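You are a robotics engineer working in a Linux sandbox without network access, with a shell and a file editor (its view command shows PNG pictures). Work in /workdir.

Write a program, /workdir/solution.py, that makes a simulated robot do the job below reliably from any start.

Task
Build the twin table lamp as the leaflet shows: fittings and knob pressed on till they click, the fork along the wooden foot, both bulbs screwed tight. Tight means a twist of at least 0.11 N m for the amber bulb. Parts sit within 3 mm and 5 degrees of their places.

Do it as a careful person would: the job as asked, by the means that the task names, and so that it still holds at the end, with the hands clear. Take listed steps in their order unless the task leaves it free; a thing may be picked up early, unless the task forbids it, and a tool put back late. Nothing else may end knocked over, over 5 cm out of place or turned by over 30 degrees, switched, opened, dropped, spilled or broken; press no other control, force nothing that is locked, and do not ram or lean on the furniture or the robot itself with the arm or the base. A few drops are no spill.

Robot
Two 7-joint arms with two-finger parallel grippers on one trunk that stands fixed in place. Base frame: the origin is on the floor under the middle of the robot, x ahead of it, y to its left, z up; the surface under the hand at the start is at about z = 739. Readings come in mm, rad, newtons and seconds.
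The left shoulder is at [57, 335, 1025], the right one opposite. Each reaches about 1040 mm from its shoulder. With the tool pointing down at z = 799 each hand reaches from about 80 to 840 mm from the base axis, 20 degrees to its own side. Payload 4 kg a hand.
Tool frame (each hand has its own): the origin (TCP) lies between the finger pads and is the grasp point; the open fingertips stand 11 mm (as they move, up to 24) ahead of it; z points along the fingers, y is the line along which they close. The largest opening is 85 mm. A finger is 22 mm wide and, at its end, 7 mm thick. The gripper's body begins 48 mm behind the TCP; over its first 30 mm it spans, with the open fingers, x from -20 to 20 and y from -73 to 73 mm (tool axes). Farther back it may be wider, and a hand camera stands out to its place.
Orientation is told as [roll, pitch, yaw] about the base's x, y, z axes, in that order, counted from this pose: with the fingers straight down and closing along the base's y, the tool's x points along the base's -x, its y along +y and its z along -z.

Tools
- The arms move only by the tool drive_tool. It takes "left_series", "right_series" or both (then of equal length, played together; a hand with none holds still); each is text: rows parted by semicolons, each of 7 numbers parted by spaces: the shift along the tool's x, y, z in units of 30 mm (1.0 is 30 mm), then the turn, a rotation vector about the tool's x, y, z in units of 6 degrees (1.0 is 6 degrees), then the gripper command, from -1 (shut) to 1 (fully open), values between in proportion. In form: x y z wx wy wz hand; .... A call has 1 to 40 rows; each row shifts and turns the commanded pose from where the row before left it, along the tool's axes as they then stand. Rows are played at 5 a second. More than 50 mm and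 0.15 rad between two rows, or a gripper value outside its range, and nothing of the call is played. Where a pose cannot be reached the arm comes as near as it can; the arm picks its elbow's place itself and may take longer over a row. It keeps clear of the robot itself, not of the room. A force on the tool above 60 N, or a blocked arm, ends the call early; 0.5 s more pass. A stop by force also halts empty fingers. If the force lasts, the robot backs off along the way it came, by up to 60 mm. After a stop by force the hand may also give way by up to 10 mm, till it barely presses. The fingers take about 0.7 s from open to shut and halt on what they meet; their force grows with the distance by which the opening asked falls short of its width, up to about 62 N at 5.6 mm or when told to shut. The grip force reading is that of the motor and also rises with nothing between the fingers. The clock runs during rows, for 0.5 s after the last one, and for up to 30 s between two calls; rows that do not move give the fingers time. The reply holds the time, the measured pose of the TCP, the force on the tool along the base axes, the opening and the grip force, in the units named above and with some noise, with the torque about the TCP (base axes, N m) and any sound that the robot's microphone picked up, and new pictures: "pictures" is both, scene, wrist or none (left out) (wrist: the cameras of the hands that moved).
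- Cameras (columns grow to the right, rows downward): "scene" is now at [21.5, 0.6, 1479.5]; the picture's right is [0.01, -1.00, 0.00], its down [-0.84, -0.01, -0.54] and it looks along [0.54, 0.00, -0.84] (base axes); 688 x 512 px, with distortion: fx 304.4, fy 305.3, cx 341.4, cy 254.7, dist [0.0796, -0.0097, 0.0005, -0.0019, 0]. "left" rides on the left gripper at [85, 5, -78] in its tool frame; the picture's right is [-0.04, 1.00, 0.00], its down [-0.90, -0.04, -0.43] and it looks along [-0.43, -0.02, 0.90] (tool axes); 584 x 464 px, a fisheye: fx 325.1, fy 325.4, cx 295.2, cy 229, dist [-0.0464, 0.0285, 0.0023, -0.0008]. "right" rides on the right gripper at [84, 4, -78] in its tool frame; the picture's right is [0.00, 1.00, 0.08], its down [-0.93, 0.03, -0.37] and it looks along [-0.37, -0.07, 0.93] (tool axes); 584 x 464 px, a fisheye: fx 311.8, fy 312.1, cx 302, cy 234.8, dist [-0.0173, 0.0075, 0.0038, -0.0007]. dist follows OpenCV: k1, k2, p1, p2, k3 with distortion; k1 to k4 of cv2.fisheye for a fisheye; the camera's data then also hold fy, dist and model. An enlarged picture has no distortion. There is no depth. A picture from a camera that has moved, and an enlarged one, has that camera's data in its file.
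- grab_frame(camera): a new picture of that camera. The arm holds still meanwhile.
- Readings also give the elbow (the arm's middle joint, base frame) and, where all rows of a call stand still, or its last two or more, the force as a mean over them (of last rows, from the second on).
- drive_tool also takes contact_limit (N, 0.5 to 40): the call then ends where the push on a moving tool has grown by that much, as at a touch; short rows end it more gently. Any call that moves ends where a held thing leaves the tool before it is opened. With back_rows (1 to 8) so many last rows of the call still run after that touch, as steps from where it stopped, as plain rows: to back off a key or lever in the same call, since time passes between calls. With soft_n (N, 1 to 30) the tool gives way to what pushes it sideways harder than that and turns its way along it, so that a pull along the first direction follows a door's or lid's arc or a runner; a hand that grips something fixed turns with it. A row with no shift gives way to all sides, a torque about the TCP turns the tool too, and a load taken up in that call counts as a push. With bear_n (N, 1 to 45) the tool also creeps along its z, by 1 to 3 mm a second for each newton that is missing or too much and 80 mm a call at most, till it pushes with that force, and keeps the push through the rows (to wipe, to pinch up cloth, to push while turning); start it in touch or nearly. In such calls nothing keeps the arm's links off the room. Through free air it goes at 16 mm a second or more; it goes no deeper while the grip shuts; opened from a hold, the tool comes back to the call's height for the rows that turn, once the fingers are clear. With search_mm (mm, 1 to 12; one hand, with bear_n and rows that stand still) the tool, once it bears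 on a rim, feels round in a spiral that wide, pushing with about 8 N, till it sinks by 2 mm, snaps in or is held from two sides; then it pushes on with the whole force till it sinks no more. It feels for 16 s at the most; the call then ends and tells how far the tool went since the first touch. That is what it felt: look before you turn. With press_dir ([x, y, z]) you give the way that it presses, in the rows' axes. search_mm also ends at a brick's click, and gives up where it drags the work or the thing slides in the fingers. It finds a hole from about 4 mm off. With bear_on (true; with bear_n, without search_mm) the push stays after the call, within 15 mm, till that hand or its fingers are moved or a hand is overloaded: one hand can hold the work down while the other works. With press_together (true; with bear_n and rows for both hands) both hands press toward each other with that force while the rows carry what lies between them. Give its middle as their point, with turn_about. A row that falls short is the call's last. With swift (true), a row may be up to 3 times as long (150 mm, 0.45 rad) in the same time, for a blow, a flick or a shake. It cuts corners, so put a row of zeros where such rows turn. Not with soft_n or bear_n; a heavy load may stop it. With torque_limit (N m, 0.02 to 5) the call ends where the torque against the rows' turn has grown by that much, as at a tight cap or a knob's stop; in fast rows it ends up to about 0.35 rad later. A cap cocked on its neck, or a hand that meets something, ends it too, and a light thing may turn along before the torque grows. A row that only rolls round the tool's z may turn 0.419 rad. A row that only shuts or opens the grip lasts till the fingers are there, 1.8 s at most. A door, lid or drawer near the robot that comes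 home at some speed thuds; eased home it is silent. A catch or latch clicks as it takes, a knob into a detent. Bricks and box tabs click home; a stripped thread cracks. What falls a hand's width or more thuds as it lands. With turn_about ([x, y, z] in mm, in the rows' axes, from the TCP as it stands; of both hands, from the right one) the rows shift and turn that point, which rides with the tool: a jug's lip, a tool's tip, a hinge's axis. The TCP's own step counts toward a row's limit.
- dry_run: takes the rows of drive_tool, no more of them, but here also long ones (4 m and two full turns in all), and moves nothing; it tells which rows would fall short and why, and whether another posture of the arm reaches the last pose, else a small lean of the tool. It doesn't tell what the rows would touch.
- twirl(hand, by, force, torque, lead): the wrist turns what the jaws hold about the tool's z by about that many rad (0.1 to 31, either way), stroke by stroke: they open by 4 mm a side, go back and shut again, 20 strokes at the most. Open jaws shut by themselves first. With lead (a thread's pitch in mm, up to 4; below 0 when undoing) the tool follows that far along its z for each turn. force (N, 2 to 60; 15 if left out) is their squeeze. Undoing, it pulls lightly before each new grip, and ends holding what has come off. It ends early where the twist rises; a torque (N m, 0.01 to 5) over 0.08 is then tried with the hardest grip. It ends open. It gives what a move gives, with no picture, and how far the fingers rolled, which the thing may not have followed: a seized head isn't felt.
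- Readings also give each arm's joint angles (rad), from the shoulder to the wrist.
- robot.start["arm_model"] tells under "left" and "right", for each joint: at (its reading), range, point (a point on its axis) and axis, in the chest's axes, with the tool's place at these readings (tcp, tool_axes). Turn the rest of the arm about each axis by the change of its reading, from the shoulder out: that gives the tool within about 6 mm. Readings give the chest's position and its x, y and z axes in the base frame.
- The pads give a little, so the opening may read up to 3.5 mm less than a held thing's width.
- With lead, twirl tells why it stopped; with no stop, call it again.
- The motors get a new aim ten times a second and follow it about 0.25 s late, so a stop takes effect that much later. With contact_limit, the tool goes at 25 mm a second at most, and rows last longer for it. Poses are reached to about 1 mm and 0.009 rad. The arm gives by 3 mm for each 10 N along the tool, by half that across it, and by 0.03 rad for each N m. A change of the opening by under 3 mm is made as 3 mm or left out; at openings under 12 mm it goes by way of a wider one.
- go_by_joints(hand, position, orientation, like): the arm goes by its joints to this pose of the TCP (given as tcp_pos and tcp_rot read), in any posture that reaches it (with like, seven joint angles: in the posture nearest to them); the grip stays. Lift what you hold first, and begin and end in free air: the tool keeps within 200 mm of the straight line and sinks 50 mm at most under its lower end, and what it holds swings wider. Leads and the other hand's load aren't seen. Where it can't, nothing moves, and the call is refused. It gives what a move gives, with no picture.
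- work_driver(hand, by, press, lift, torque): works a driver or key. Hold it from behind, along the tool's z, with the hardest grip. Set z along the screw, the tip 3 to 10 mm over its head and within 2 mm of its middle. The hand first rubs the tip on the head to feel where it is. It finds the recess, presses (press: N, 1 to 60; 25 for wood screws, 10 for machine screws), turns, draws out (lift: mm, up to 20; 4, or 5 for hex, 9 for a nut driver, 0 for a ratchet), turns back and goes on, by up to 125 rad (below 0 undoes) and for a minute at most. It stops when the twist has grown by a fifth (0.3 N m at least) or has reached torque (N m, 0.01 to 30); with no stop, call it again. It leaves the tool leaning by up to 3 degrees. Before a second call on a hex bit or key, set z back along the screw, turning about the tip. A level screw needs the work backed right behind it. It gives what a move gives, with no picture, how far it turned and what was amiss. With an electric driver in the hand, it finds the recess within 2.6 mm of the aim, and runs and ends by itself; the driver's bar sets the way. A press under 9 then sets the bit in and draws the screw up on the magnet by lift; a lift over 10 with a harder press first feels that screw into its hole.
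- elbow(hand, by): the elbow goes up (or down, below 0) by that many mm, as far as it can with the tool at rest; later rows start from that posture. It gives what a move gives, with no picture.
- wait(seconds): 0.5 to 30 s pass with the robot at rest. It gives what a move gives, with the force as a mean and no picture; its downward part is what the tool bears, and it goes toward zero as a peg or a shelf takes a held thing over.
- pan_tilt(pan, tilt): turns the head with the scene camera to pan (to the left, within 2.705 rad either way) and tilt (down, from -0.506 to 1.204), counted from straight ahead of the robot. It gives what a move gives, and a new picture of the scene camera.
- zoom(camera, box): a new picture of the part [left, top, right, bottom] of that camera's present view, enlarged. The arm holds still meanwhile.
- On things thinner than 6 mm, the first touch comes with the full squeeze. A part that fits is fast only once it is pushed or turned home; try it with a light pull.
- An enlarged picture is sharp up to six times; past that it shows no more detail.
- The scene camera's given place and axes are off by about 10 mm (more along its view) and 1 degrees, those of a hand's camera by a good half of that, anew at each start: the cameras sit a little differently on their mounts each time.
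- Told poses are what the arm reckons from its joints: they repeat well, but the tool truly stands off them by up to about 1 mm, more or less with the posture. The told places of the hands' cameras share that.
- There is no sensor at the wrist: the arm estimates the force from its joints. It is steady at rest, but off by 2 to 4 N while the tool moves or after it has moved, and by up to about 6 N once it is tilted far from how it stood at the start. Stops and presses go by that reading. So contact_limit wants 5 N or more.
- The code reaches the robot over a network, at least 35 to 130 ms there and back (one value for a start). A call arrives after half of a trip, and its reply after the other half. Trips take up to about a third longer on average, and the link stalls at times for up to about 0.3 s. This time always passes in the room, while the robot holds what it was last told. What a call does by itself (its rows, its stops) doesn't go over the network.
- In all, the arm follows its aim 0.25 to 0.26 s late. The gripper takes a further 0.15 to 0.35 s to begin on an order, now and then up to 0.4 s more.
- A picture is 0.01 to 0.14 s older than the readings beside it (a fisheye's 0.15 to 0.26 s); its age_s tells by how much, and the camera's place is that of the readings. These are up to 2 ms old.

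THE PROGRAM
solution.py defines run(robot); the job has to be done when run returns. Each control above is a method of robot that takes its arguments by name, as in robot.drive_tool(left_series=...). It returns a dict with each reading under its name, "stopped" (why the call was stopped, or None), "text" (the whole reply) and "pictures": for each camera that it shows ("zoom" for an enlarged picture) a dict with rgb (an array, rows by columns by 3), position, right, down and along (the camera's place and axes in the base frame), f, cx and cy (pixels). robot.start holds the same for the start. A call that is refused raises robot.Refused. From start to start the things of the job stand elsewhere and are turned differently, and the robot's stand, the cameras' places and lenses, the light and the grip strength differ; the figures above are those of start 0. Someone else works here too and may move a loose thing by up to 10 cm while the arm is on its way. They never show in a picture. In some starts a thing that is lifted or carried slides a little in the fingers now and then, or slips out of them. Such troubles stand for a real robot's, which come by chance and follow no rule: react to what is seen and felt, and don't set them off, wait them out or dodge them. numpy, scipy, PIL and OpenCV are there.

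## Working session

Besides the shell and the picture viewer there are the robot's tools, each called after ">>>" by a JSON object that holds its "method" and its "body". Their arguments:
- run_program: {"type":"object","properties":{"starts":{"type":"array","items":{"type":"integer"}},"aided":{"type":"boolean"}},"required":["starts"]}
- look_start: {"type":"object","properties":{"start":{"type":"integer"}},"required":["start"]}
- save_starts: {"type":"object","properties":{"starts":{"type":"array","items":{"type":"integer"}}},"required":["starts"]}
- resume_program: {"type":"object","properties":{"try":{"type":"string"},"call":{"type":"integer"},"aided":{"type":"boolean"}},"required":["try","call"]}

Start 0 reads:
time: 0.0
left_tcp_pos: [480.6, 254.8, 1048.5]
left_tcp_rot: [0.0, -0.002, 0.0]
left_ft_force: [0.0, 0.0, 0.0]
left_wrist_torque: [0.0, 0.0, 0.0]
left_finger_gap: 85.2
left_gripper_force: 0.0
left_joint angles: [-0.539, 0.52, -1.155, 1.48, 0.476, 1.449, 2.517]
left_elbow: [230.1, 442.1, 1392.8]
right_tcp_pos: [532.9, -107.7, 1013.2]
right_tcp_rot: [0.002, -0.002, 0.0]
right_ft_force: [0.0, 0.0, 0.0]
right_wrist_torque: [0.0, 0.0, 0.0]
right_finger_gap: 85.2
right_gripper_force: 0.1
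right_joint angles: [0.115, 0.606, -0.6, 1.227, 0.333, 1.403, 2.457]
right_elbow: [295.9, -309.0, 1373.2]
chest position: [0.2, 0.2, 1024.9]
chest axes: [[1.0, 0.0001, 0.0], [-0.0001, 1.0, 0.0], [0.0, 0.0, 1.0]]
head pan, tilt: [0.009, 1.005]
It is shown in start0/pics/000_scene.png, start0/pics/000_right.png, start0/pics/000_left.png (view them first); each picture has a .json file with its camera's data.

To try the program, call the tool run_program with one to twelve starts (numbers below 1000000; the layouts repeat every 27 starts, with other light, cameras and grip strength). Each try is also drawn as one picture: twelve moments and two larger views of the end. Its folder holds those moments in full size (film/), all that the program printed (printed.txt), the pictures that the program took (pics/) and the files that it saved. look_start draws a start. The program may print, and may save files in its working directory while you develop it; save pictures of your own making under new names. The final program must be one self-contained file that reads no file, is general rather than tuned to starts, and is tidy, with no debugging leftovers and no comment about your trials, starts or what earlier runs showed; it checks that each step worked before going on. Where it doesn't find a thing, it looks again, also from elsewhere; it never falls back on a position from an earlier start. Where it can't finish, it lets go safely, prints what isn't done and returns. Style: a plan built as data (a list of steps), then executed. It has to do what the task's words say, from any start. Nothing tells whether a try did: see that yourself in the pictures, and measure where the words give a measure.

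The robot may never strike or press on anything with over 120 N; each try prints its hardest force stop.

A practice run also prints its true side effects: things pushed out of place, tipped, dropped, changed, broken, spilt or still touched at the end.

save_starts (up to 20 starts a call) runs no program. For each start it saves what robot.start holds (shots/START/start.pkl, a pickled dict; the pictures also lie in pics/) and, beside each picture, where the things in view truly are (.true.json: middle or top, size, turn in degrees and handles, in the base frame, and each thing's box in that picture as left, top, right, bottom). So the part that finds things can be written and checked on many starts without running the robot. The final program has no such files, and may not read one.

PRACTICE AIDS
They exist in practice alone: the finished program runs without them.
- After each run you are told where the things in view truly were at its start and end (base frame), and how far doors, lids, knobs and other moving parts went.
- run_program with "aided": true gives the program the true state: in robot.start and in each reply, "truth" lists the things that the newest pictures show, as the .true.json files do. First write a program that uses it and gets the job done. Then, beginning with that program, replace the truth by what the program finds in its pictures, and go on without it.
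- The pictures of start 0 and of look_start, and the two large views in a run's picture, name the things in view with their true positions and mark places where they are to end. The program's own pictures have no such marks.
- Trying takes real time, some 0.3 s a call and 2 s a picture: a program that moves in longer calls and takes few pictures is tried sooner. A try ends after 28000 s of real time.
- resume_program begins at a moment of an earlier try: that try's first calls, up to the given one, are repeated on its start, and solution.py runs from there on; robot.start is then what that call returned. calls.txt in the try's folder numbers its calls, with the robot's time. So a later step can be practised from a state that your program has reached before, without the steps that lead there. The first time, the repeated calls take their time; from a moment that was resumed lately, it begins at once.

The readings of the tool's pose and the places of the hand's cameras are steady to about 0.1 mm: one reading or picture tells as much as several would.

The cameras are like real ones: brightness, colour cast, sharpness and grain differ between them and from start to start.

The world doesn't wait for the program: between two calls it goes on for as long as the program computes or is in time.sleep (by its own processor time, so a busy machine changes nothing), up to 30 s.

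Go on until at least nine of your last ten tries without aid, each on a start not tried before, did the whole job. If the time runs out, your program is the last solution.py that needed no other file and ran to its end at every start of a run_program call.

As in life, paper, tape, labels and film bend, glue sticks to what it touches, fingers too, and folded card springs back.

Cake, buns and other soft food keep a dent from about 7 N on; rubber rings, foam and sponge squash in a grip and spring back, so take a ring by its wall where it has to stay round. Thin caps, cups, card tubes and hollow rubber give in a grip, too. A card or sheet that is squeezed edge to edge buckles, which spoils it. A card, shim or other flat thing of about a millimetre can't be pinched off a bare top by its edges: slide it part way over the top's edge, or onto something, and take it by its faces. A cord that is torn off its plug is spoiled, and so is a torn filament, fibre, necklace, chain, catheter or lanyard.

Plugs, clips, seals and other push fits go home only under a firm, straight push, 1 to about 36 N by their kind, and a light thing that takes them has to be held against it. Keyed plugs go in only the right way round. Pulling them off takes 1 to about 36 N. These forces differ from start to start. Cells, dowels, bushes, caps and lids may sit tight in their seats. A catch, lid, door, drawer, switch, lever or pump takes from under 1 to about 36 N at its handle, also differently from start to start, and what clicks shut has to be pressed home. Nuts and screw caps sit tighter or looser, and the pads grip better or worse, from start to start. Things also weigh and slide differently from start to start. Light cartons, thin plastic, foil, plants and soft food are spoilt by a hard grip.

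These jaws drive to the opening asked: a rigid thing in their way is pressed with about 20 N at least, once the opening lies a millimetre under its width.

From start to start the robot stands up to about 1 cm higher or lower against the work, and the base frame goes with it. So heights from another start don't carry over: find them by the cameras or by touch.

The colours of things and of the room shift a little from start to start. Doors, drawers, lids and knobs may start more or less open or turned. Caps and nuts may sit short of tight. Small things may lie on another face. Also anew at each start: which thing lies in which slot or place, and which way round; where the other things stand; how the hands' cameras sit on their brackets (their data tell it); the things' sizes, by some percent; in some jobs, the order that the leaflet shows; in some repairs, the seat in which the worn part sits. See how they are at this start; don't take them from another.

```bash
cd /workdir; ls -laR . | head -50; cat start0/pics/*.json; nproc; free -g; python3 -c "import cv2, scipy, numpy; print(cv2.__version__, scipy.__version__, numpy.__version__)"
```

```text
.:
total 16
drwxr-xr-x  4 agent agent 4096 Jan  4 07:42 .
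drwxr-xr-x 22 root  root  4096 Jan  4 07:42 ..
drwxr-xr-x  2 agent agent 4096 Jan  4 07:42 pics
drwxr-xr-x  3 agent agent 4096 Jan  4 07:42 start0

./pics:
total 8
drwxr-xr-x 2 agent agent 4096 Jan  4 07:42 .
drwxr-xr-x 4 agent agent 4096 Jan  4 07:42 ..

./start0:
total 12
drwxr-xr-x 3 agent agent 4096 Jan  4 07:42 .
drwxr-xr-x 4 agent agent 4096 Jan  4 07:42 ..
drwxr-xr-x 2 agent agent 4096 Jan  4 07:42 pics

./start0/pics:
total 1256
drwxr-xr-x 2 agent agent   4096 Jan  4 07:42 .
drwxr-xr-x 3 agent agent   4096 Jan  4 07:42 ..
-rw-r--r-- 1 agent agent    269 Jan  1  1970 000_left.json
-rw-r--r-- 1 agent agent 400017 Jan  1  1970 000_left.png
-rw-r--r-- 1 agent agent    275 Jan  1  1970 000_right.json
-rw-r--r-- 1 agent agent 434973 Jan  1  1970 000_right.png
-rw-r--r-- 1 agent agent    269 Jan  1  1970 000_scene.json
-rw-r--r-- 1 agent agent 422123 Jan  1  1970 000_scene.png
{"position": [397.0, 261.5, 1125.8], "right": [0.0445, 0.999, 0.0023], "down": [0.8994, -0.041, 0.4353], "along": [0.435, -0.0172, -0.9003], "f": 325.1, "cx": 295.2, "cy": 229.0, "fy": 325.4, "dist": [-0.0464, 0.0285, 0.0023, -0.0008], "model": "fisheye", "age_s": 0.2}{"position": [447.2, -102.8, 1089.8], "right": [-0.0044, 0.9971, -0.0762], "down": [0.9283, 0.0325, 0.3706], "along": [0.372, -0.0691, -0.9257], "f": 311.8, "cx": 302.0, "cy": 234.8, "fy": 312.1, "dist": [-0.0173, 0.0075, 0.0038, -0.0007], "model": "fisheye", "age_s": 0.234}{"position": [21.5, 0.6, 1479.5], "right": [0.0086, -1.0, 0.0], "down": [-0.8438, -0.0073, -0.5365], "along": [0.5365, 0.0046, -0.8439], "f": 304.4, "cx": 341.4, "cy": 254.7, "fy": 305.3, "dist": [0.0796, -0.0097, 0.0005, -0.0019, 0], "model": "radial", "age_s": 0.023}2
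               total        used        free      shared  buff/cache   available
Mem:               3           0           3           0           0           3
Swap:              0           0           0
4.12.0 1.16.1 2.3.5
```

View /workdir/start0/pics/000_scene.png

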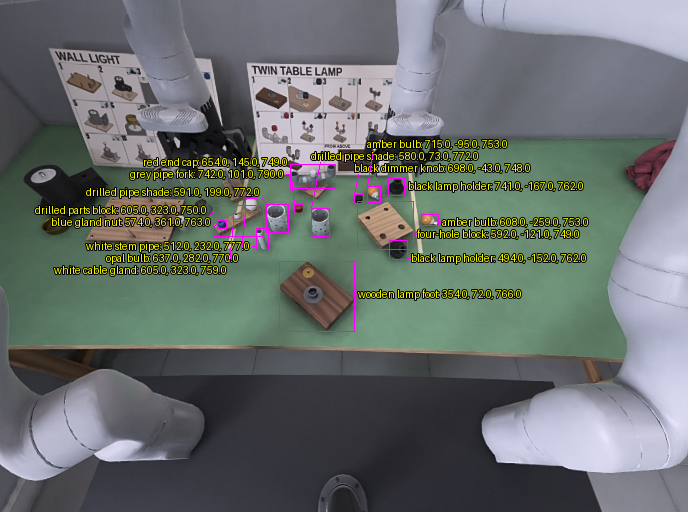

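View /workdir/start0/pics/000_right.png

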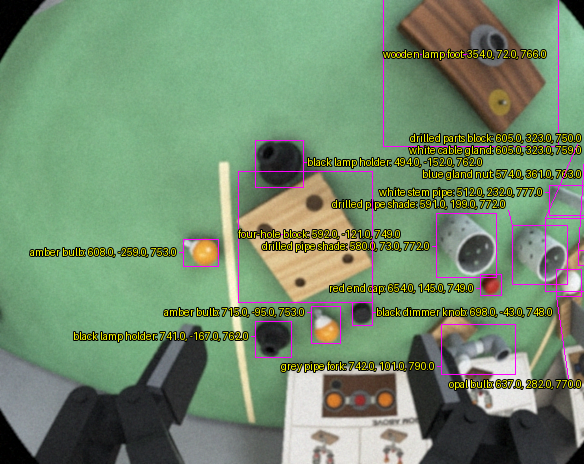

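View /workdir/start0/pics/000_left.png

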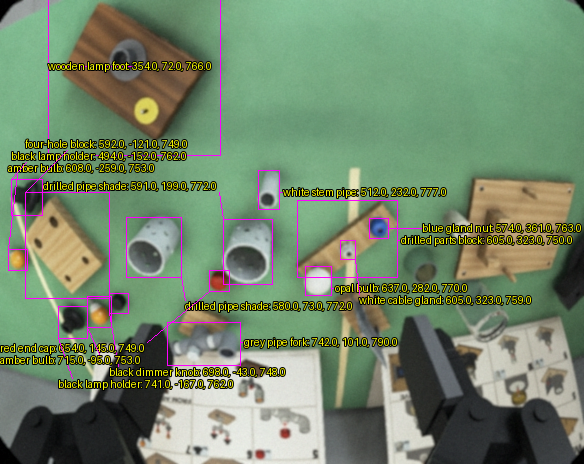

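>>> {"method": "save_starts", "body": {"starts": [0,1,2,3,4,5,6,7,8,9,10,11]}}

```text
shots/0: start.pkl, pics/000_scene.true.json, pics/000_right.true.json, pics/000_left.true.json
shots/1: start.pkl, pics/000_scene.true.json, pics/000_right.true.json, pics/000_left.true.json
shots/2: start.pkl, pics/000_scene.true.json, pics/000_right.true.json, pics/000_left.true.json
shots/3: start.pkl, pics/000_scene.true.json, pics/000_right.true.json, pics/000_left.true.json
shots/4: start.pkl, pics/000_scene.true.json, pics/000_right.true.json, pics/000_left.true.json
shots/5: start.pkl, pics/000_scene.true.json, pics/000_right.true.json, pics/000_left.true.json
shots/6: start.pkl, pics/000_scene.true.json, pics/000_right.true.json, pics/000_left.true.json
shots/7: start.pkl, pics/000_scene.true.json, pics/000_right.true.json, pics/000_left.true.json
shots/8: start.pkl, pics/000_scene.true.json, pics/000_right.true.json, pics/000_left.true.json
shots/9: start.pkl, pics/000_scene.true.json, pics/000_right.true.json, pics/000_left.true.json
shots/10: start.pkl, pics/000_scene.true.json, pics/000_right.true.json, pics/000_left.true.json
shots/11: start.pkl, pics/000_scene.true.json, pics/000_right.true.json, pics/000_left.true.json
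```

```bash
cd /workdir; ls -R shots | head -30; cat shots/0/pics/*scene.true.json; python3 -c "
import pickle
d=pickle.load(open('shots/0/start.pkl','rb'))
for k,v in d.items():
    if k!='pictures': print(k, v)
for k,v in d['pictures'].items(): print(k, {a:b for a,b in v.items() if a!='rgb'})
"
```

```text
shots:
0
1
10
11
2
3
4
5
6
7
8
9

shots/0:
pics
start.pkl

shots/0/pics:
000_left.json
000_left.png
000_left.true.json
000_right.json
000_right.png
000_right.true.json
000_scene.json
000_scene.png
000_scene.true.json

shots/1:
{"time_s": 0.0, "things": [{"name": "wooden lamp foot", "centre": [354.0, 72.0, 766.0], "size": [169.0, 103.0, 53.0], "yaw": 49.0, "tilt": 0, "foot_top_z": [739.0, 793.0], "box": [279, 261, 354, 331]}, {"name": "drilled pipe shade", "centre": [580.0, 73.0, 772.0], "size": [53.0, 53.0, 66.0], "yaw": -175.0, "tilt": 0, "foot_top_z": [739.0, 805.0], "box": [311, 208, 329, 236]}, {"name": "drilled pipe shade", "centre": [591.0, 199.0, 772.0], "size": [53.0, 53.0, 66.0], "yaw": 179.0, "tilt": 0, "foot_top_z": [739.0, 805.0], "box": [266, 204, 288, 232]}, {"name": "black dimmer knob", "centre": [698.0, -43.0, 748.0], "size": [26.0, 26.0, 17.0], "yaw": 87.0, "tilt": 0, "foot_top_z": [739.0, 757.0], "box": [354, 194, 363, 203]}, {"name": "white stem pipe", "centre": [512.0, 232.0, 777.0], "size": [19.0, 18.0, 75.0], "yaw": -114.0, "tilt": 0, "foot_top_z": [739.0, 814.0], "box": [256, 228, 268, 249]}, {"name": "grey pipe fork", "centre": [742.0, 101.0, 790.0], "size": [142.0, 26.0, 64.0], "yaw": -73.0, "tilt": 0, "foot_top_z": [758.0, 822.0], "box": [290, 164, 335, 188]}, {"name": "red end cap", "centre": [654.0, 145.0, 749.0], "size": [25.0, 25.0, 19.0], "yaw": -53.0, "tilt": 0, "foot_top_z": [739.0, 758.0], "box": [294, 204, 303, 213]}, {"name": "black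 lamp holder", "centre": [741.0, -167.0, 762.0], "size": [53.0, 53.0, 45.0], "yaw": -96.0, "tilt": 0, "foot_top_z": [739.0, 784.0], "box": [388, 178, 404, 195]}, {"name": "amber bulb", "centre": [608.0, -259.0, 753.0], "size": [34.0, 34.0, 54.0], "yaw": -73.0, "tilt": 71, "foot_top_z": [725.0, 780.0], "box": [421, 214, 438, 225]}, {"name": "black lamp holder", "centre": [494.0, -152.0, 762.0], "size": [53.0, 53.0, 45.0], "yaw": 49.0, "tilt": 36, "foot_top_z": [726.0, 799.0], "box": [389, 240, 407, 259]}, {"name": "amber bulb", "centre": [715.0, -95.0, 753.0], "size": [34.0, 34.0, 54.0], "yaw": 179.0, "tilt": 71, "foot_top_z": [725.0, 780.0], "box": [367, 186, 380, 202]}, {"name": "four-hole block", "centre": [592.0, -121.0, 749.0], "size": [113.0, 131.0, 19.0], "yaw": -58.0, "tilt": 0, "foot_top_z": [739.0, 758.0], "box": [357, 201, 413, 249]}, {"name": "opal bulb", "centre": [637.0, 282.0, 770.0], "size": [34.0, 34.0, 54.0], "yaw": -141.0, "tilt": 0, "foot_top_z": [743.0, 797.0], "box": [245, 198, 257, 211]}, {"name": "blue gland nut", "centre": [574.0, 361.0, 763.0], "size": [23.0, 23.0, 17.0], "yaw": -141.0, "tilt": 0, "foot_top_z": [754.0, 771.0], "box": [217, 220, 226, 228]}, {"name": "white cable gland", "centre": [605.0, 323.0, 759.0], "size": [20.0, 20.0, 24.0], "yaw": -141.0, "tilt": 0, "foot_top_z": [747.0, 771.0], "box": [233, 213, 241, 221]}, {"name": "drilled parts block", "centre": [605.0, 323.0, 750.0], "size": [38.0, 141.0, 23.0], "yaw": -141.0, "tilt": 0, "foot_top_z": [739.0, 762.0], "box": [213, 205, 263, 236]}]}stopped None
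text time: 0.0
left_tcp_pos: [480.6, 254.8, 1048.5]
left_tcp_rot: [0.0, -0.002, 0.0]
left_ft_force: [0.0, 0.0, 0.0]
left_wrist_torque: [0.0, 0.0, 0.0]
left_finger_gap: 85.2
left_gripper_force: 0.0
left_joint angles: [-0.539, 0.52, -1.155, 1.48, 0.476, 1.449, 2.517]
left_elbow: [230.1, 442.1, 1392.8]
right_tcp_pos: [532.9, -107.7, 1013.2]
right_tcp_rot: [0.002, -0.002, 0.0]
right_ft_force: [0.0, 0.0, 0.0]
right_wrist_torque: [0.0, 0.0, 0.0]
right_finger_gap: 85.2
right_gripper_force: 0.1
right_joint angles: [0.115, 0.606, -0.6, 1.227, 0.333, 1.403, 2.457]
right_elbow: [295.9, -309.0, 1373.2]
chest position: [0.2, 0.2, 1024.9]
chest axes: [[1.0, 0.0001, 0.0], [-0.0001, 1.0, 0.0], [0.0, 0.0, 1.0]]
head pan, tilt: [0.009, 1.005]
time 0.0
left_tcp_pos [480.6, 254.8, 1048.5]
left_tcp_rot [0.0, -0.002, 0.0]
left_ft_force [0.0, 0.0, 0.0]
left_wrist_torque [0.0, 0.0, 0.0]
left_finger_gap 85.2
left_gripper_force 0.0
left_joint angles [-0.539, 0.52, -1.155, 1.48, 0.476, 1.449, 2.517]
left_elbow [230.1, 442.1, 1392.8]
right_tcp_pos [532.9, -107.7, 1013.2]
right_tcp_rot [0.002, -0.002, 0.0]
right_ft_force [0.0, 0.0, 0.0]
right_wrist_torque [0.0, 0.0, 0.0]
right_finger_gap 85.2
right_gripper_force 0.1
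right_joint angles [0.115, 0.606, -0.6, 1.227, 0.333, 1.403, 2.457]
right_elbow [295.9, -309.0, 1373.2]
chest position [0.2, 0.2, 1024.9]
chest axes [[1.0, 0.0001, 0.0], [-0.0001, 1.0, 0.0], [0.0, 0.0, 1.0]]
head pan, tilt [0.009, 1.005]
arm_model {'left': {'at': [-0.53878, 0.51924, -1.15611, 1.48056, 0.4763, 1.44793, 2.51624], 'range': [[-3.05433, 3.05433], [-2.19911, 2.19911], [-3.05433, 3.05433], [0.03491, 2.53073], [-3.05433, 3.05433], [-2.04204, 2.04204], [-3.05433, 3.05433]], 'point': [[60.0, 330.0, -128.4], [57.2, 334.6, 0.0], [143.6, 393.6, 182.6], [230.2, 442.4, 368.2], [394.9, 316.6, 345.9], [480.1, 254.9, 333.1], [480.3, 254.8, 165.6]], 'axis': [[0.0, 0.0, -1.0], [-0.513, 0.8584, 0.0], [0.426, 0.2546, 0.8682], [0.4753, 0.7535, -0.4542], [0.805, -0.5807, -0.121], [0.5852, 0.8109, 0.0011], [0.0019, 0.0, -1.0]], 'slides': [False, False, False, False, False, False, False], 'tcp': [480.6, 254.8, 23.6], 'tool_axes': [[-1.0, -0.0003, -0.0019], [-0.0003, 1.0, 0.0], [0.0019, 0.0, -1.0]]}, 'right': {'at': [0.11502, 0.6065, -0.60074, 1.22627, 0.33249, 1.40342, 2.45673], 'range': [[-3.05433, 3.05433], [-2.19911, 2.19911], [-3.05433, 3.05433], [0.03491, 2.53073], [-3.05433, 3.05433], [-2.04204, 2.04204], [-3.05433, 3.05433]], 'point': [[60.0, -330.0, -128.4], [60.6, -335.3, 0.0], [180.5, -327.9, 172.9], [296.1, -309.3, 347.8], [451.7, -174.4, 315.4], [532.6, -108.2, 298.0], [532.6, -107.8, 130.5]], 'axis': [[0.0, 0.0, 1.0], [-0.1147, 0.9934, 0.0], [-0.5662, -0.0654, -0.8217], [-0.556, 0.7662, 0.3222], [-0.764, -0.6238, 0.165], [-0.6324, 0.7747, 0.0003], [-0.0011, -0.0012, 1.0]], 'slides': [False, False, False, False, False, False, False], 'tcp': [532.8, -107.7, -11.5], 'tool_axes': [[-1.0, 0.0002, -0.0011], [0.0002, 1.0, 0.0012], [0.0011, 0.0012, -1.0]]}}
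scene {'position': array([2.1500e+01, 6.0000e-01, 1.4795e+03]), 'right': array([ 0.0086, -1.    ,  0.    ]), 'down': array([-0.8438, -0.0073, -0.5365]), 'along': array([ 0.5365,  0.0046, -0.8439]), 'f': 304.4, 'cx': 341.4, 'cy': 254.7, 'fy': 305.3, 'dist': array([ 0.0796, -0.0097,  0.0005, -0.0019,  0.    ]), 'model': 'radial', 'age_s': 0.023}
right {'position': array([ 447.2, -102.8, 1089.8]), 'right': array([-0.0044,  0.9971, -0.0762]), 'down': array([0.9283, 0.0325, 0.3706]), 'along': array([ 0.372 , -0.0691, -0.9257]), 'f': 311.8, 'cx': 302.0, 'cy': 234.8, 'fy': 312.1, 'dist': array([-0.0173,  0.0075,  0.0038, -0.0007]), 'model': 'fisheye', 'age_s': 0.234}
left {'position': array([ 397. ,  261.5, 1125.8]), 'right': array([0.0445, 0.999 , 0.0023]), 'down': array([ 0.8994, -0.041 ,  0.4353]), 'along': array([ 0.435 , -0.0172, -0.9003]), 'f': 325.1, 'cx': 295.2, 'cy': 229.0, 'fy': 325.4, 'dist': array([-0.0464,  0.0285,  0.0023, -0.0008]), 'model': 'fisheye', 'age_s': 0.2}
```

```bash
cd /workdir; python3 -c "
from PIL import Image
import json
W=Image.new('RGB',(3*700,4*400))
for i in range(12):
    im=Image.open(f'shots/{i}/pics/000_scene.png').crop((90,40,600,380)).resize((600,400),Image.LANCZOS)
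    W.paste(im,((i%3)*600,(i//3)*400))
W.crop((0,0,1800,1600)).save('/tmp/m.png')
for i in range(12):
    print('---',i)
    for t in sorted(json.load(open(f'shots/{i}/pics/000_scene.true.json'))['things'],key=lambda t:t['name']):
        print(t['name'],[int(x) for x in t['centre']],[int(x) for x in t['size']],int(t['yaw']),t['tilt'], {k:v for k,v in t.items() if k not in ('name','centre','size','yaw','tilt','box','foot_top_z')} or '')
" | head -110
```

```text
--- 0
amber bulb [608, -259, 753] [34, 34, 54] -73 71 
amber bulb [715, -95, 753] [34, 34, 54] 179 71 
black dimmer knob [698, -43, 748] [26, 26, 17] 87 0 
black lamp holder [741, -167, 762] [53, 53, 45] -96 0 
black lamp holder [494, -152, 762] [53, 53, 45] 49 36 
blue gland nut [574, 361, 763] [23, 23, 17] -141 0 
drilled parts block [605, 323, 750] [38, 141, 23] -141 0 
drilled pipe shade [580, 73, 772] [53, 53, 66] -175 0 
drilled pipe shade [591, 199, 772] [53, 53, 66] 179 0 
four-hole block [592, -121, 749] [113, 131, 19] -58 0 
grey pipe fork [742, 101, 790] [142, 26, 64] -73 0 
opal bulb [637, 282, 770] [34, 34, 54] -141 0 
red end cap [654, 145, 749] [25, 25, 19] -53 0 
white cable gland [605, 323, 759] [20, 20, 24] -141 0 
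white stem pipe [512, 232, 777] [19, 18, 75] -114 0 
wooden lamp foot [354, 72, 766] [169, 103, 53] 49 0 
--- 1
amber bulb [711, -353, 756] [35, 35, 56] -74 71 
amber bulb [749, -225, 756] [35, 35, 56] -120 71 
black dimmer knob [616, 241, 751] [27, 27, 18] 19 0 
black lamp holder [503, -253, 765] [54, 54, 46] 154 0 
black lamp holder [499, -131, 765] [54, 54, 46] 50 0 
blue gland nut [611, 303, 766] [23, 23, 17] -96 0 
drilled parts block [660, 298, 754] [39, 145, 23] -96 0 
drilled pipe shade [609, 164, 776] [54, 54, 67] -119 0 
drilled pipe shade [767, 223, 776] [54, 54, 67] -137 0 
four-hole block [622, -216, 752] [116, 135, 19] -96 180 
grey pipe fork [703, 24, 788] [146, 27, 66] -67 0 
peg block [718, 40, 761] [67, 67, 39] -115 0 
red end cap [802, 51, 752] [26, 26, 20] 50 0 
white cable gland [660, 298, 762] [20, 20, 25] -96 0 
white stem pipe [627, 109, 781] [19, 19, 77] -62 0 
wooden lamp foot [523, -19, 770] [173, 106, 55] 10 0 
--- 2
amber bulb [779, -237, 748] [34, 34, 55] 170 71 
amber bulb [680, 64, 748] [34, 34, 55] 118 71 
black dimmer knob [519, -300, 743] [26, 26, 17] 56 0 
black lamp holder [472, -27, 757] [53, 53, 45] -61 0 
black lamp holder [528, -166, 757] [53, 53, 45] 7 0 
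blue gland nut [523, 339, 758] [23, 23, 17] -118 0 
cream lamp holder [561, 413, 753] [26, 26, 38] -95 0 
drilled parts block [566, 316, 745] [38, 141, 23] -118 0 
drilled pipe shade [753, 242, 767] [53, 53, 66] -80 0 
drilled pipe shade [565, 219, 767] [53, 53, 66] 50 0 
grey pipe fork [777, 58, 785] [143, 26, 64] -149 0 
opal bulb [612, 291, 765] [34, 34, 55] -118 0 
red end cap [625, 208, 744] [25, 25, 19] 3 0 
white cable gland [566, 316, 754] [20, 20, 24] -118 0 
white stem pipe [479, 116, 772] [19, 18, 75] -108 0 
wooden lamp foot [598, 7, 761] [169, 103, 54] -87 0 
--- 3
amber bulb [740, -84, 752] [34, 34, 55] -152 71 
amber bulb [516, -185, 752] [34, 34, 55] -56 71 
black dimmer knob [676, 147, 747] [27, 27, 18] -117 0 
black lamp holder [364, -122, 761] [53, 53, 46] -87 0 
black lamp holder [438, -19, 761] [53, 53, 46] -50 0 
blue gland nut [497, 424, 762] [23, 23, 17] -104 0 
drilled parts block [545, 412, 750] [38, 143, 23] -104 0 
drilled pipe shade [653, 303, 771] [53, 53, 67] -18 0 
drilled pipe shade [724, 315, 771] [53, 53, 67] -71 0 
four-hole block [604, -85, 748] [114, 133, 19] -81 0 
grey pipe fork [757, 121, 789] [144, 26, 65] -72 0 
opal bulb [595, 399, 769] [34, 34, 55] -104 0 
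red end cap [715, -186, 748] [26, 26, 20] 36 0 
white cable gland [545, 412, 758] [20, 20, 25] -104 0 
white stem pipe [572, 243, 776] [19, 19, 76] -86 0 
wooden lamp foot [585, 84, 765] [171, 105, 54] -80 0 
--- 4
amber bulb [655, 2, 757] [36, 36, 58] 148 71 
amber bulb [747, -161, 757] [36, 36, 58] 62 71 
black dimmer knob [699, -366, 751] [28, 28, 18] 22 0 
black lamp holder [426, -325, 766] [56, 56, 48] -156 0 
black lamp holder [607, -344, 767] [56, 56, 48] -119 37 
blue gland nut [529, 265, 767] [24, 24, 18] -106 0 
drilled parts block [579, 252, 754] [40, 150, 24] -106 0 
drilled pipe shade [488, 148, 777] [56, 56, 70] 102 0 
drilled pipe shade [724, 201, 777] [56, 56, 70] 35 0 
four-hole block [621, -248, 752] [120, 140, 20] -87 180 
grey pipe fork [740, -33, 796] [151, 28, 68] -101 0 
opal bulb [632, 237, 775] [36, 36, 58] -106 0 
red end cap [646, -144, 752] [27, 27, 20] -77 0 
white cable gland [579, 252, 763] [21, 21, 26] -106 0 
white stem pipe [569, 69, 782] [20, 19, 80] -71 0 
wooden lamp foot [489, -75, 771] [180, 110, 57] -179 0 
--- 5
amber bulb [669, 148, 750] [34, 34, 55] 157 71 
amber bulb [495, -129, 750] [34, 34, 55] -170 71 
black dimmer knob [592, 250, 745] [27, 27, 18] 42 0 
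black lamp holder [813, -274, 759] [53, 53, 45] -4 0 
black lamp holder [540, -281, 759] [53, 53, 45] 109 0 
blue gland nut [610, 350, 760] [23, 23, 17] -140 0 
cream lamp holder [546, 416, 755] [27, 27, 38] -49 0 
drilled pipe shade [504, 184, 769] [53, 53, 66] -51 0 
drilled pipe shade [675, -17, 769] [53, 53, 66] -34 0 
four-hole block [653, -205, 745] [114, 133, 19] -107 180 
grey pipe fork [755, 91, 787] [144, 26, 64] 0 0 
opal bulb [675, 273, 767] [34, 34, 55] -140 0 
red end cap [726, -118, 746] [26, 26, 19] -155 0 
white cable gland [642, 313, 756] [20, 20, 25] -140 0 
white stem pipe [643, 45, 774] [19, 18, 76] -62 0 
wooden lamp foot [531, 33, 763] [171, 104, 54] 84 0 
--- 6
amber bulb [411, -11, 754] [34, 34, 54] 162 71 
amber bulb [742, -240, 754] [34, 34, 54] 6 71 
black dimmer knob [734, -77, 749] [26, 26, 17] 139 0 
black lamp holder [456, 64, 763] [52, 52, 45] 180 0 
black lamp holder [601, -280, 763] [52, 52, 45] -39 0 
blue gland nut [530, 289, 764] [22, 22, 17] -60 0 
drilled parts block [572, 314, 752] [37, 140, 22] -60 0 
```

View /tmp/m.png

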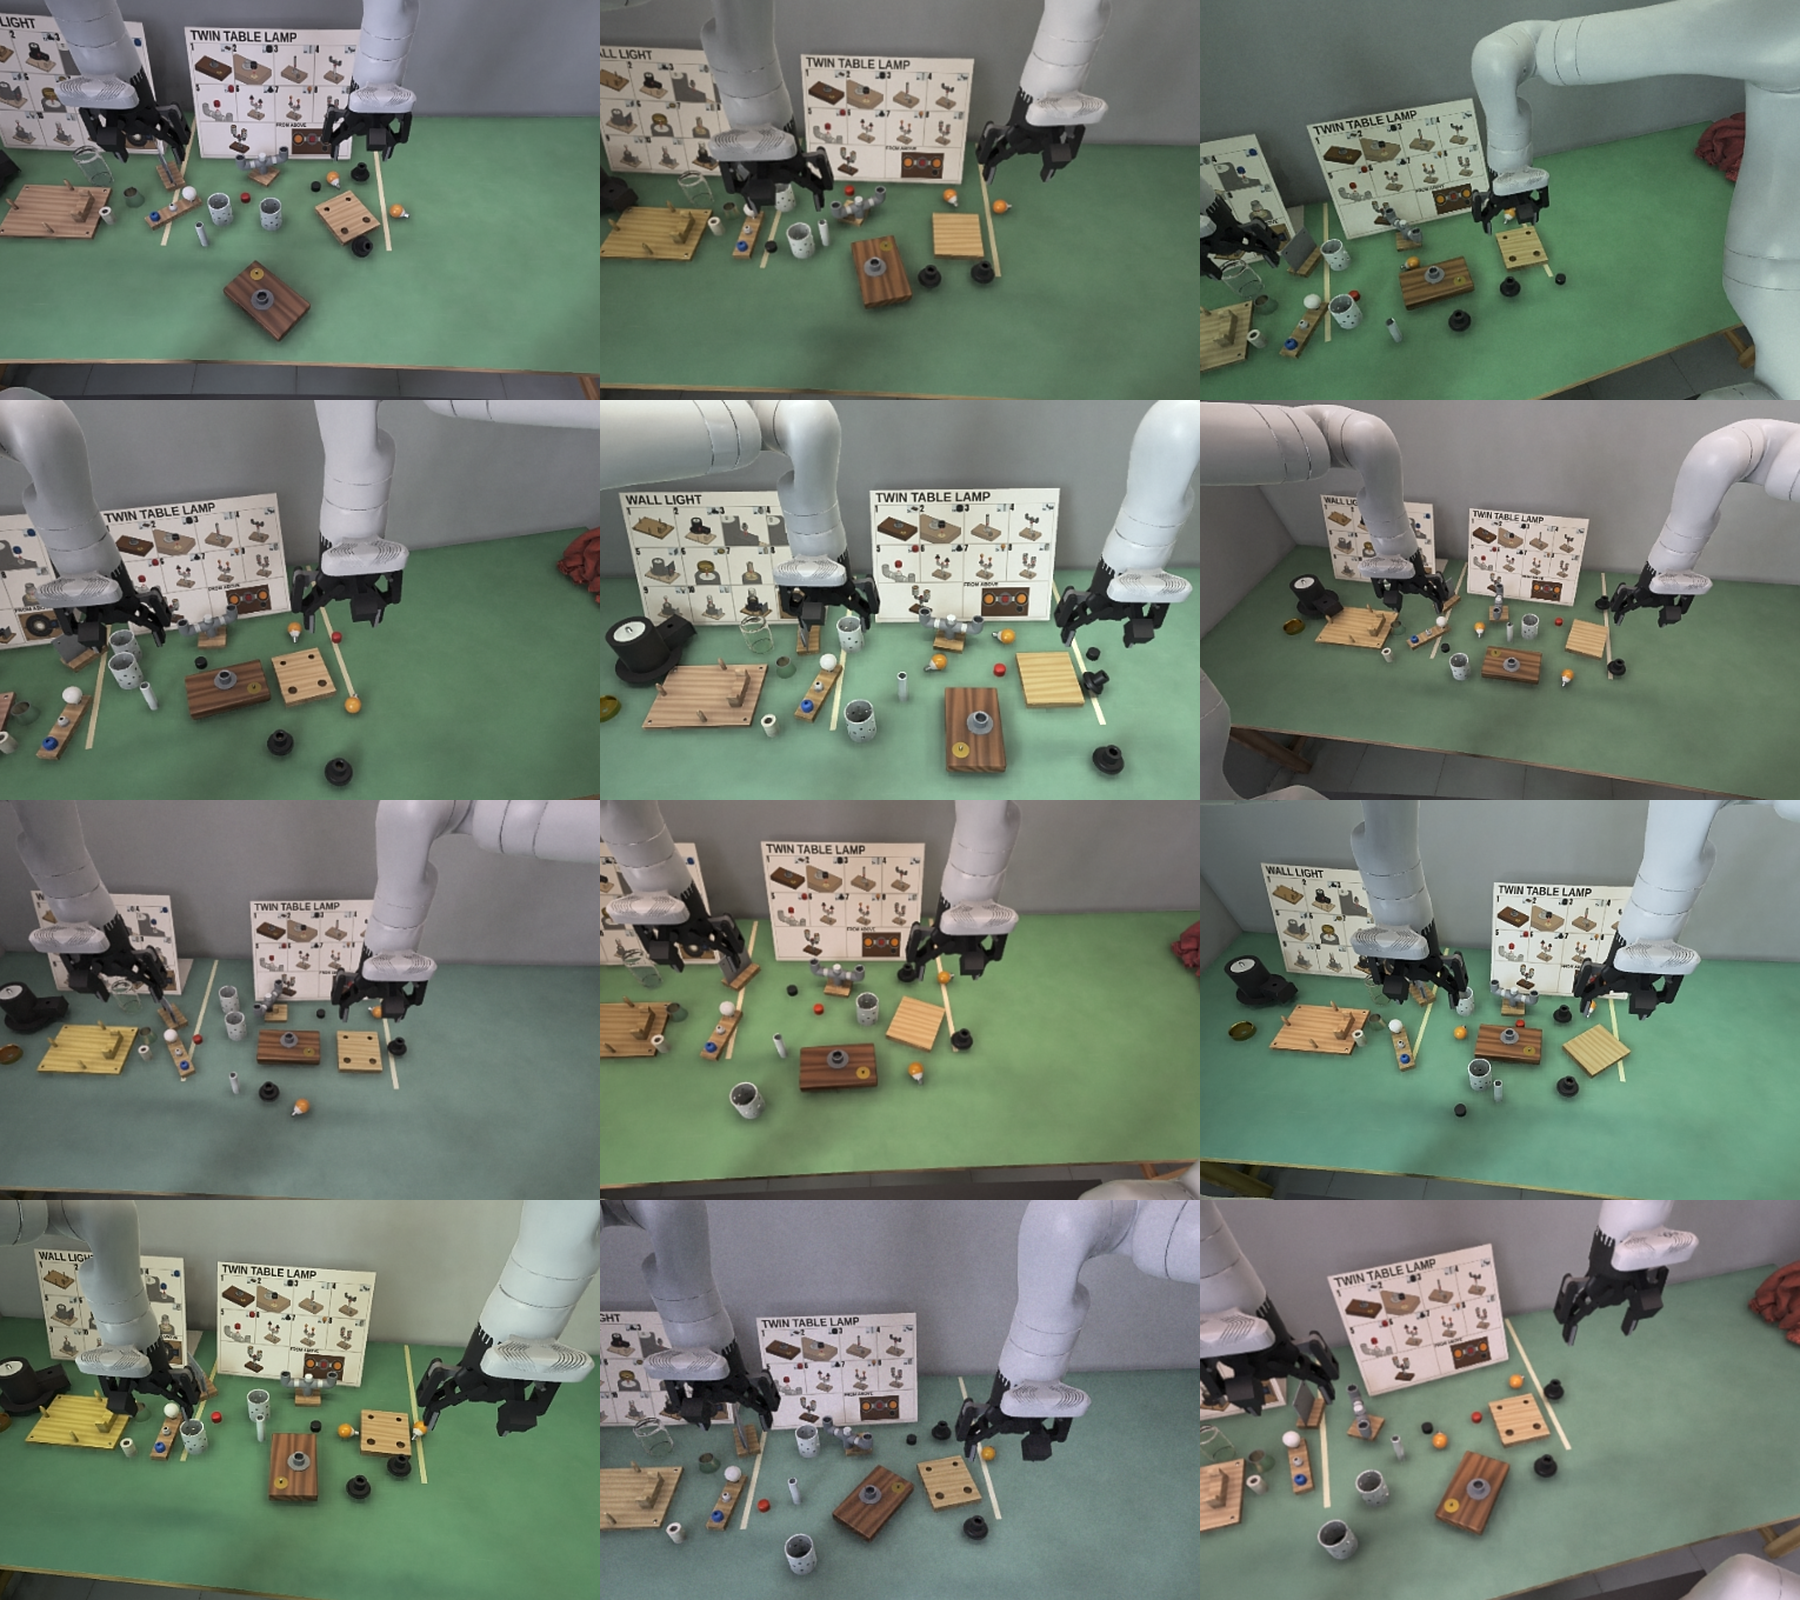

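```bash
cd /workdir; cat > solution.py <<'E'
import numpy as np
from PIL import Image
def run(robot):
    print(robot.start.keys())
    print(robot.start.get('truth'))
    def z(cam,box,name):
        r=robot.zoom(camera=cam,box=box)
        p=r['pictures']['zoom']
        print(name,p['rgb'].shape,{k:v for k,v in p.items() if k!='rgb'}, r.get('time'))
        Image.fromarray(p['rgb']).save(name+'.png')
        return r
    r=z('scene',[312,108,490,235],'leaf')
    print(r['text'])
    z('scene',[316,124,402,190],'leafa')
    z('scene',[398,124,484,190],'leafb')
    z('scene',[316,160,402,230],'leafc')
    z('scene',[394,160,484,230],'leafd')
E
```

```text
(no output)
```

>>> {"method": "run_program", "body": {"starts": [4], "aided": true}}

```text
start 4: the program ran to its end; ended at 1 s after 5 calls; force stops 0; side effects: none; picture: runs/002_start4/film.png
truly, at the start (base frame, mm): wooden lamp foot middle [489.0, -75.0, 771.0], turned -179.0 degrees; drilled pipe shade middle [488.0, 148.0, 777.0], turned 102.0 degrees; drilled pipe shade middle [724.0, 201.0, 777.0], turned 35.0 degrees; black dimmer knob middle [699.0, -366.0, 751.0], turned 22.0 degrees; white stem pipe middle [569.0, 69.0, 782.0], turned -71.0 degrees; grey pipe fork middle [740.0, -33.0, 796.0], turned -101.0 degrees; red end cap middle [646.0, -144.0, 752.0], turned -77.0 degrees; black lamp holder middle [426.0, -325.0, 766.0], turned -156.0 degrees; amber bulb middle [655.0, 2.0, 757.0], turned 148.0 degrees; black lamp holder middle [607.0, -344.0, 767.0], turned -119.0 degrees; amber bulb middle [747.0, -161.0, 757.0], turned 62.0 degrees; blue gland nut middle [529.0, 265.0, 767.0], turned -106.0 degrees; opal bulb middle [632.0, 237.0, 775.0], turned -106.0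 degrees; white cable gland middle [579.0, 252.0, 763.0], turned -106.0 degrees; drilled parts block middle [579.0, 252.0, 754.0], turned -106.0 degrees; four-hole block middle [621.0, -248.0, 752.0], turned -87.0 degrees
truly, at the end (base frame, mm): wooden lamp foot middle [489.0, -75.0, 771.0], turned -179.0 degrees; drilled pipe shade middle [488.0, 148.0, 777.0], turned 102.0 degrees; drilled pipe shade middle [724.0, 201.0, 777.0], turned 35.0 degrees; black dimmer knob middle [699.0, -366.0, 751.0], turned 22.0 degrees; white stem pipe middle [569.0, 69.0, 782.0], turned -71.0 degrees; grey pipe fork middle [740.0, -33.0, 796.0], turned -101.0 degrees; red end cap middle [646.0, -144.0, 752.0], turned -77.0 degrees; black lamp holder middle [426.0, -325.0, 766.0], turned -156.0 degrees; amber bulb middle [655.0, 2.0, 757.0], turned 148.0 degrees; black lamp holder middle [607.0, -344.0, 767.0], turned -119.0 degrees; amber bulb middle [747.0, -161.0, 757.0], turned 62.0 degrees; blue gland nut middle [529.0, 265.0, 767.0], turned -106.0 degrees; opal bulb middle [632.0, 237.0, 775.0], turned -106.0 degrees; white cable gland middle [579.0, 252.0, 763.0], turned -106.0 degrees; drilled parts block middle [579.0, 252.0, 754.0], turned -106.0 degrees; four-hole block middle [621.0, -248.0, 752.0], turned -87.0 degrees
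amber bulb', 'centre': [655.0, 2.0, 757.0], 'size': [36.0, 36.0, 58.0], 'yaw': 148.0, 'tilt': 71, 'foot_top_z': [727.0, 786.0]}, {'name': 'black lamp holder', 'centre': [607.0, -344.0, 767.0], 'size': [56.0, 56.0, 48.0], 'yaw': -119.0, 'tilt': 37, 'foot_top_z': [725.0, 808.0]}, {'name': 'amber bulb', 'centre': [747.0, -161.0, 757.0], 'size': [36.0, 36.0, 58.0], 'yaw': 62.0, 'tilt': 71, 'foot_top_z': [730.0, 783.0]}, {'name': 'blue gland nut', 'centre': [529.0, 265.0, 767.0], 'size': [24.0, 24.0, 18.0], 'yaw': -106.0, 'tilt': 0, 'foot_top_z': [758.0, 776.0]}, {'name': 'opal bulb', 'centre': [632.0, 237.0, 775.0], 'size': [36.0, 36.0, 58.0], 'yaw': -106.0, 'tilt': 0, 'foot_top_z': [746.0, 804.0]}, {'name': 'white cable gland', 'centre': [579.0, 252.0, 763.0], 'size': [21.0, 21.0, 26.0], 'yaw': -106.0, 'tilt': 0, 'foot_top_z': [750.0, 776.0]}, {'name': 'drilled parts block', 'centre': [579.0, 252.0, 754.0], 'size': [40.0, 150.0, 24.0], 'yaw': -106.0, 'tilt': 0, 'foot_top_z': [742.0, 766.0]}, {'name': 'four-hole block', 'centre': [621.0, -248.0, 752.0], 'size': [120.0, 140.0, 20.0], 'yaw': -87.0, 'tilt': 180, 'foot_top_z': [742.0, 762.0]}]
leaf (510, 688, 3) {'position': array([  34.5,    3.3, 1496. ]), 'right': array([ 0.0373, -0.9993,  0.    ]), 'down': array([-0.7235, -0.027 , -0.6898]), 'along': array([ 0.6894,  0.0258, -0.724 ]), 'f': 1412.2, 'cx': 203.4, 'cy': 521.6, 'age_s': 0.096} None
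3.87 times; it has an f, cx and cy of its own
leafa (510, 688, 3) {'position': array([  34.5,    3.4, 1496. ]), 'right': array([ 0.0374, -0.9993,  0.    ]), 'down': array([-0.7235, -0.0271, -0.6898]), 'along': array([ 0.6894,  0.0258, -0.724 ]), 'f': 2825.7, 'cx': 387.2, 'cy': 901.8, 'age_s': 0.102} None
leafb (510, 688, 3) {'position': array([  34.5,    3.4, 1496. ]), 'right': array([ 0.0374, -0.9993,  0.    ]), 'down': array([-0.7235, -0.0271, -0.6898]), 'along': array([ 0.6894,  0.0258, -0.724 ]), 'f': 2818.5, 'cx': -244.6, 'cy': 899.5, 'age_s': 0.085} None
leafc (510, 688, 3) {'position': array([  34.5,    3.4, 1496. ]), 'right': array([ 0.0374, -0.9993,  0.    ]), 'down': array([-0.7235, -0.0271, -0.6898]), 'along': array([ 0.6894,  0.0258, -0.724 ]), 'f': 2654.9, 'cx': 384.6, 'cy': 586.5, 'age_s': 0.114} None
leafd (510, 688, 3) {'position': array([  34.5,    3.4, 1496. ]), 'right': array([ 0.0374, -0.9993,  0.    ]), 'down': array([-0.7235, -0.0271, -0.6898]), 'along': array([ 0.6894,  0.0258, -0.724 ]), 'f': 2651.7, 'cx': -195.9, 'cy': 585.8, 'age_s': 0.11} None
```

```bash
cd /workdir; ls -R runs/002_start4 | head -40; cat runs/002_start4/calls.txt; head -c 1500 runs/002_start4/printed.txt
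```

```text
runs/002_start4:
calls.txt
film
film.png
leaf.png
leafa.png
leafb.png
leafc.png
leafd.png
pics
printed.txt
solution.py

runs/002_start4/film:
00_0s.png
01_0s.png
02_0s.png
03_0s.png
04_0s.png
05_0s.png
06_1s.png
07_1s.png
08_1s.png
09_1s.png
10_1s.png
11_1s.png

runs/002_start4/pics:
000_left.json
000_left.png
000_right.json
000_right.png
000_scene.json
000_scene.png
001_zoom.json
001_zoom.png
002_zoom.json
002_zoom.png
003_zoom.json
003_zoom.png
1 0.1 s zoom
2 0.3 s zoom
3 0.6 s zoom
4 0.8 s zoom
5 1.0 s zoom
dict_keys(['stopped', 'text', 'time', 'left_tcp_pos', 'left_tcp_rot', 'left_ft_force', 'left_wrist_torque', 'left_finger_gap', 'left_gripper_force', 'left_joint angles', 'left_elbow', 'right_tcp_pos', 'right_tcp_rot', 'right_ft_force', 'right_wrist_torque', 'right_finger_gap', 'right_gripper_force', 'right_joint angles', 'right_elbow', 'chest position', 'chest axes', 'head pan, tilt', 'truth', 'pictures', 'arm_model'])
[{'name': 'wooden lamp foot', 'centre': [489.0, -75.0, 771.0], 'size': [180.0, 110.0, 57.0], 'yaw': -179.0, 'tilt': 0, 'foot_top_z': [742.0, 799.0]}, {'name': 'drilled pipe shade', 'centre': [488.0, 148.0, 777.0], 'size': [56.0, 56.0, 70.0], 'yaw': 102.0, 'tilt': 0, 'foot_top_z': [742.0, 812.0]}, {'name': 'drilled pipe shade', 'centre': [724.0, 201.0, 777.0], 'size': [56.0, 56.0, 70.0], 'yaw': 35.0, 'tilt': 0, 'foot_top_z': [742.0, 812.0]}, {'name': 'black dimmer knob', 'centre': [699.0, -366.0, 751.0], 'size': [28.0, 28.0, 18.0], 'yaw': 22.0, 'tilt': 0, 'foot_top_z': [742.0, 761.0]}, {'name': 'white stem pipe', 'centre': [569.0, 69.0, 782.0], 'size': [20.0, 19.0, 80.0], 'yaw': -71.0, 'tilt': 0, 'foot_top_z': [742.0, 822.0]}, {'name': 'grey pipe fork', 'centre': [740.0, -33.0, 796.0], 'size': [151.0, 28.0, 68.0], 'yaw': -101.0, 'tilt': 0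, 'foot_top_z': [762.0, 830.0]}, {'name': 'red end cap', 'centre': [646.0, -144.0, 752.0], 'size': [27.0, 27.0, 20.0], 'yaw': -77.0, 'tilt': 0, 'foot_top_z': [742.0, 763.0]}, {'name': 'black lamp holder', 'centre': [426.0, -325.
```

View /workdir/runs/002_start4/film.png

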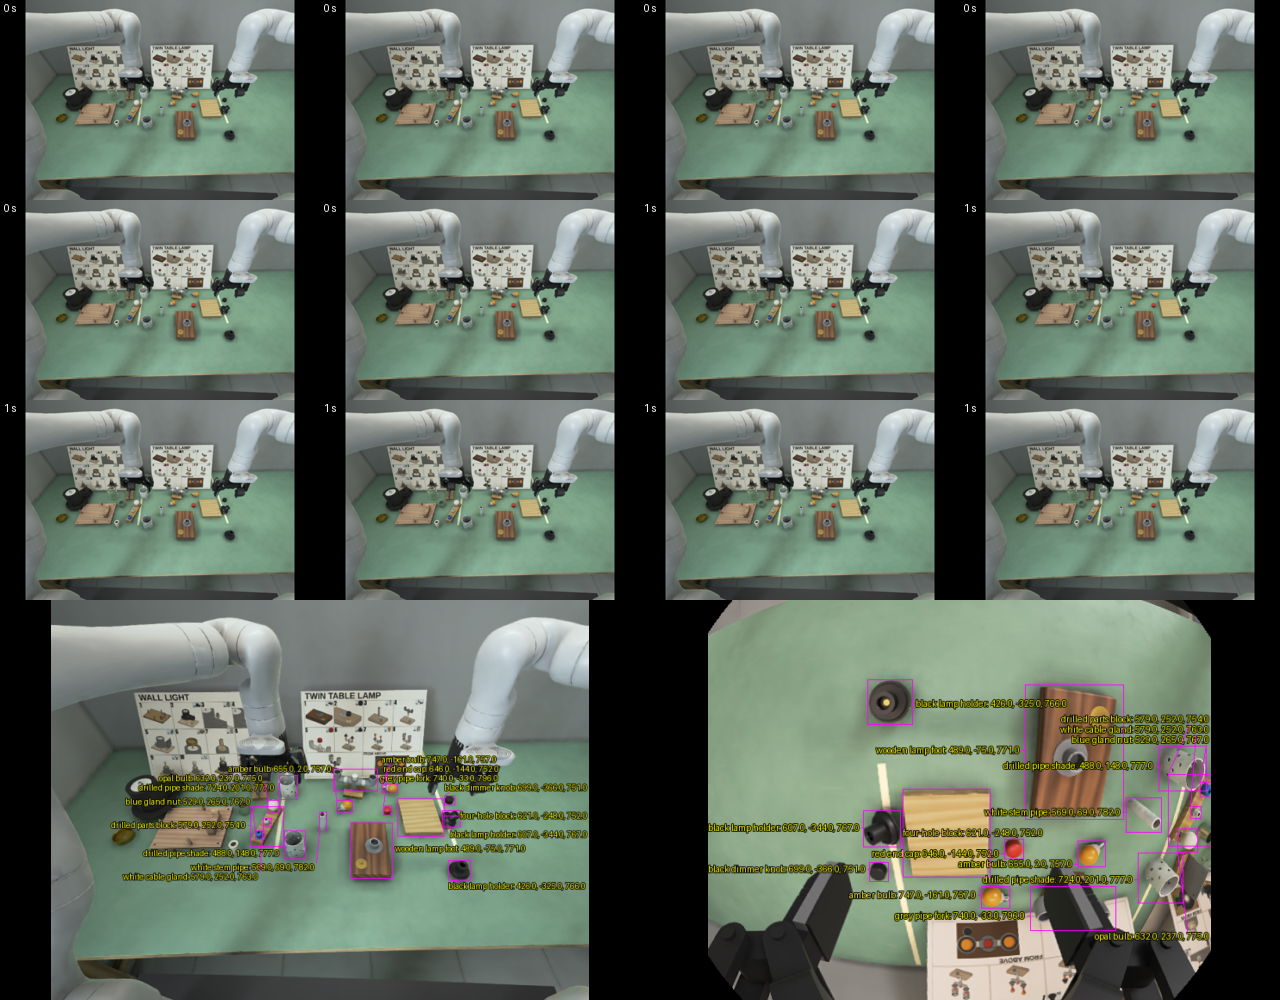

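```bash
cd /workdir; mkdir -p tools; cat > tools/mont.py <<'E'
import sys
from PIL import Image, ImageDraw
# mont.py out cols scale files...
out,cols,sc=sys.argv[1],int(sys.argv[2]),float(sys.argv[3])
fs=sys.argv[4:]
ims=[Image.open(f).convert('RGB') for f in fs]
w=int(max(i.width for i in ims)*sc);h=int(max(i.height for i in ims)*sc)
rows=(len(ims)+cols-1)//cols
W=Image.new('RGB',(w*cols,h*rows))
for k,(i,f) in enumerate(zip(ims,fs)):
    i=i.resize((int(i.width*sc),int(i.height*sc)),Image.LANCZOS)
    ImageDraw.Draw(i).text((3,3),'/'.join(f.split('/')[-2:])[-45:],fill=(255,255,0))
    W.paste(i,((k%cols)*w,(k//cols)*h))
W.save(out)
E
cd runs/002_start4; python3 ../../tools/mont.py /tmp/m.png 2 1.3 leafa.png leafb.png leafc.png leafd.png
```

```text
(no output)
```

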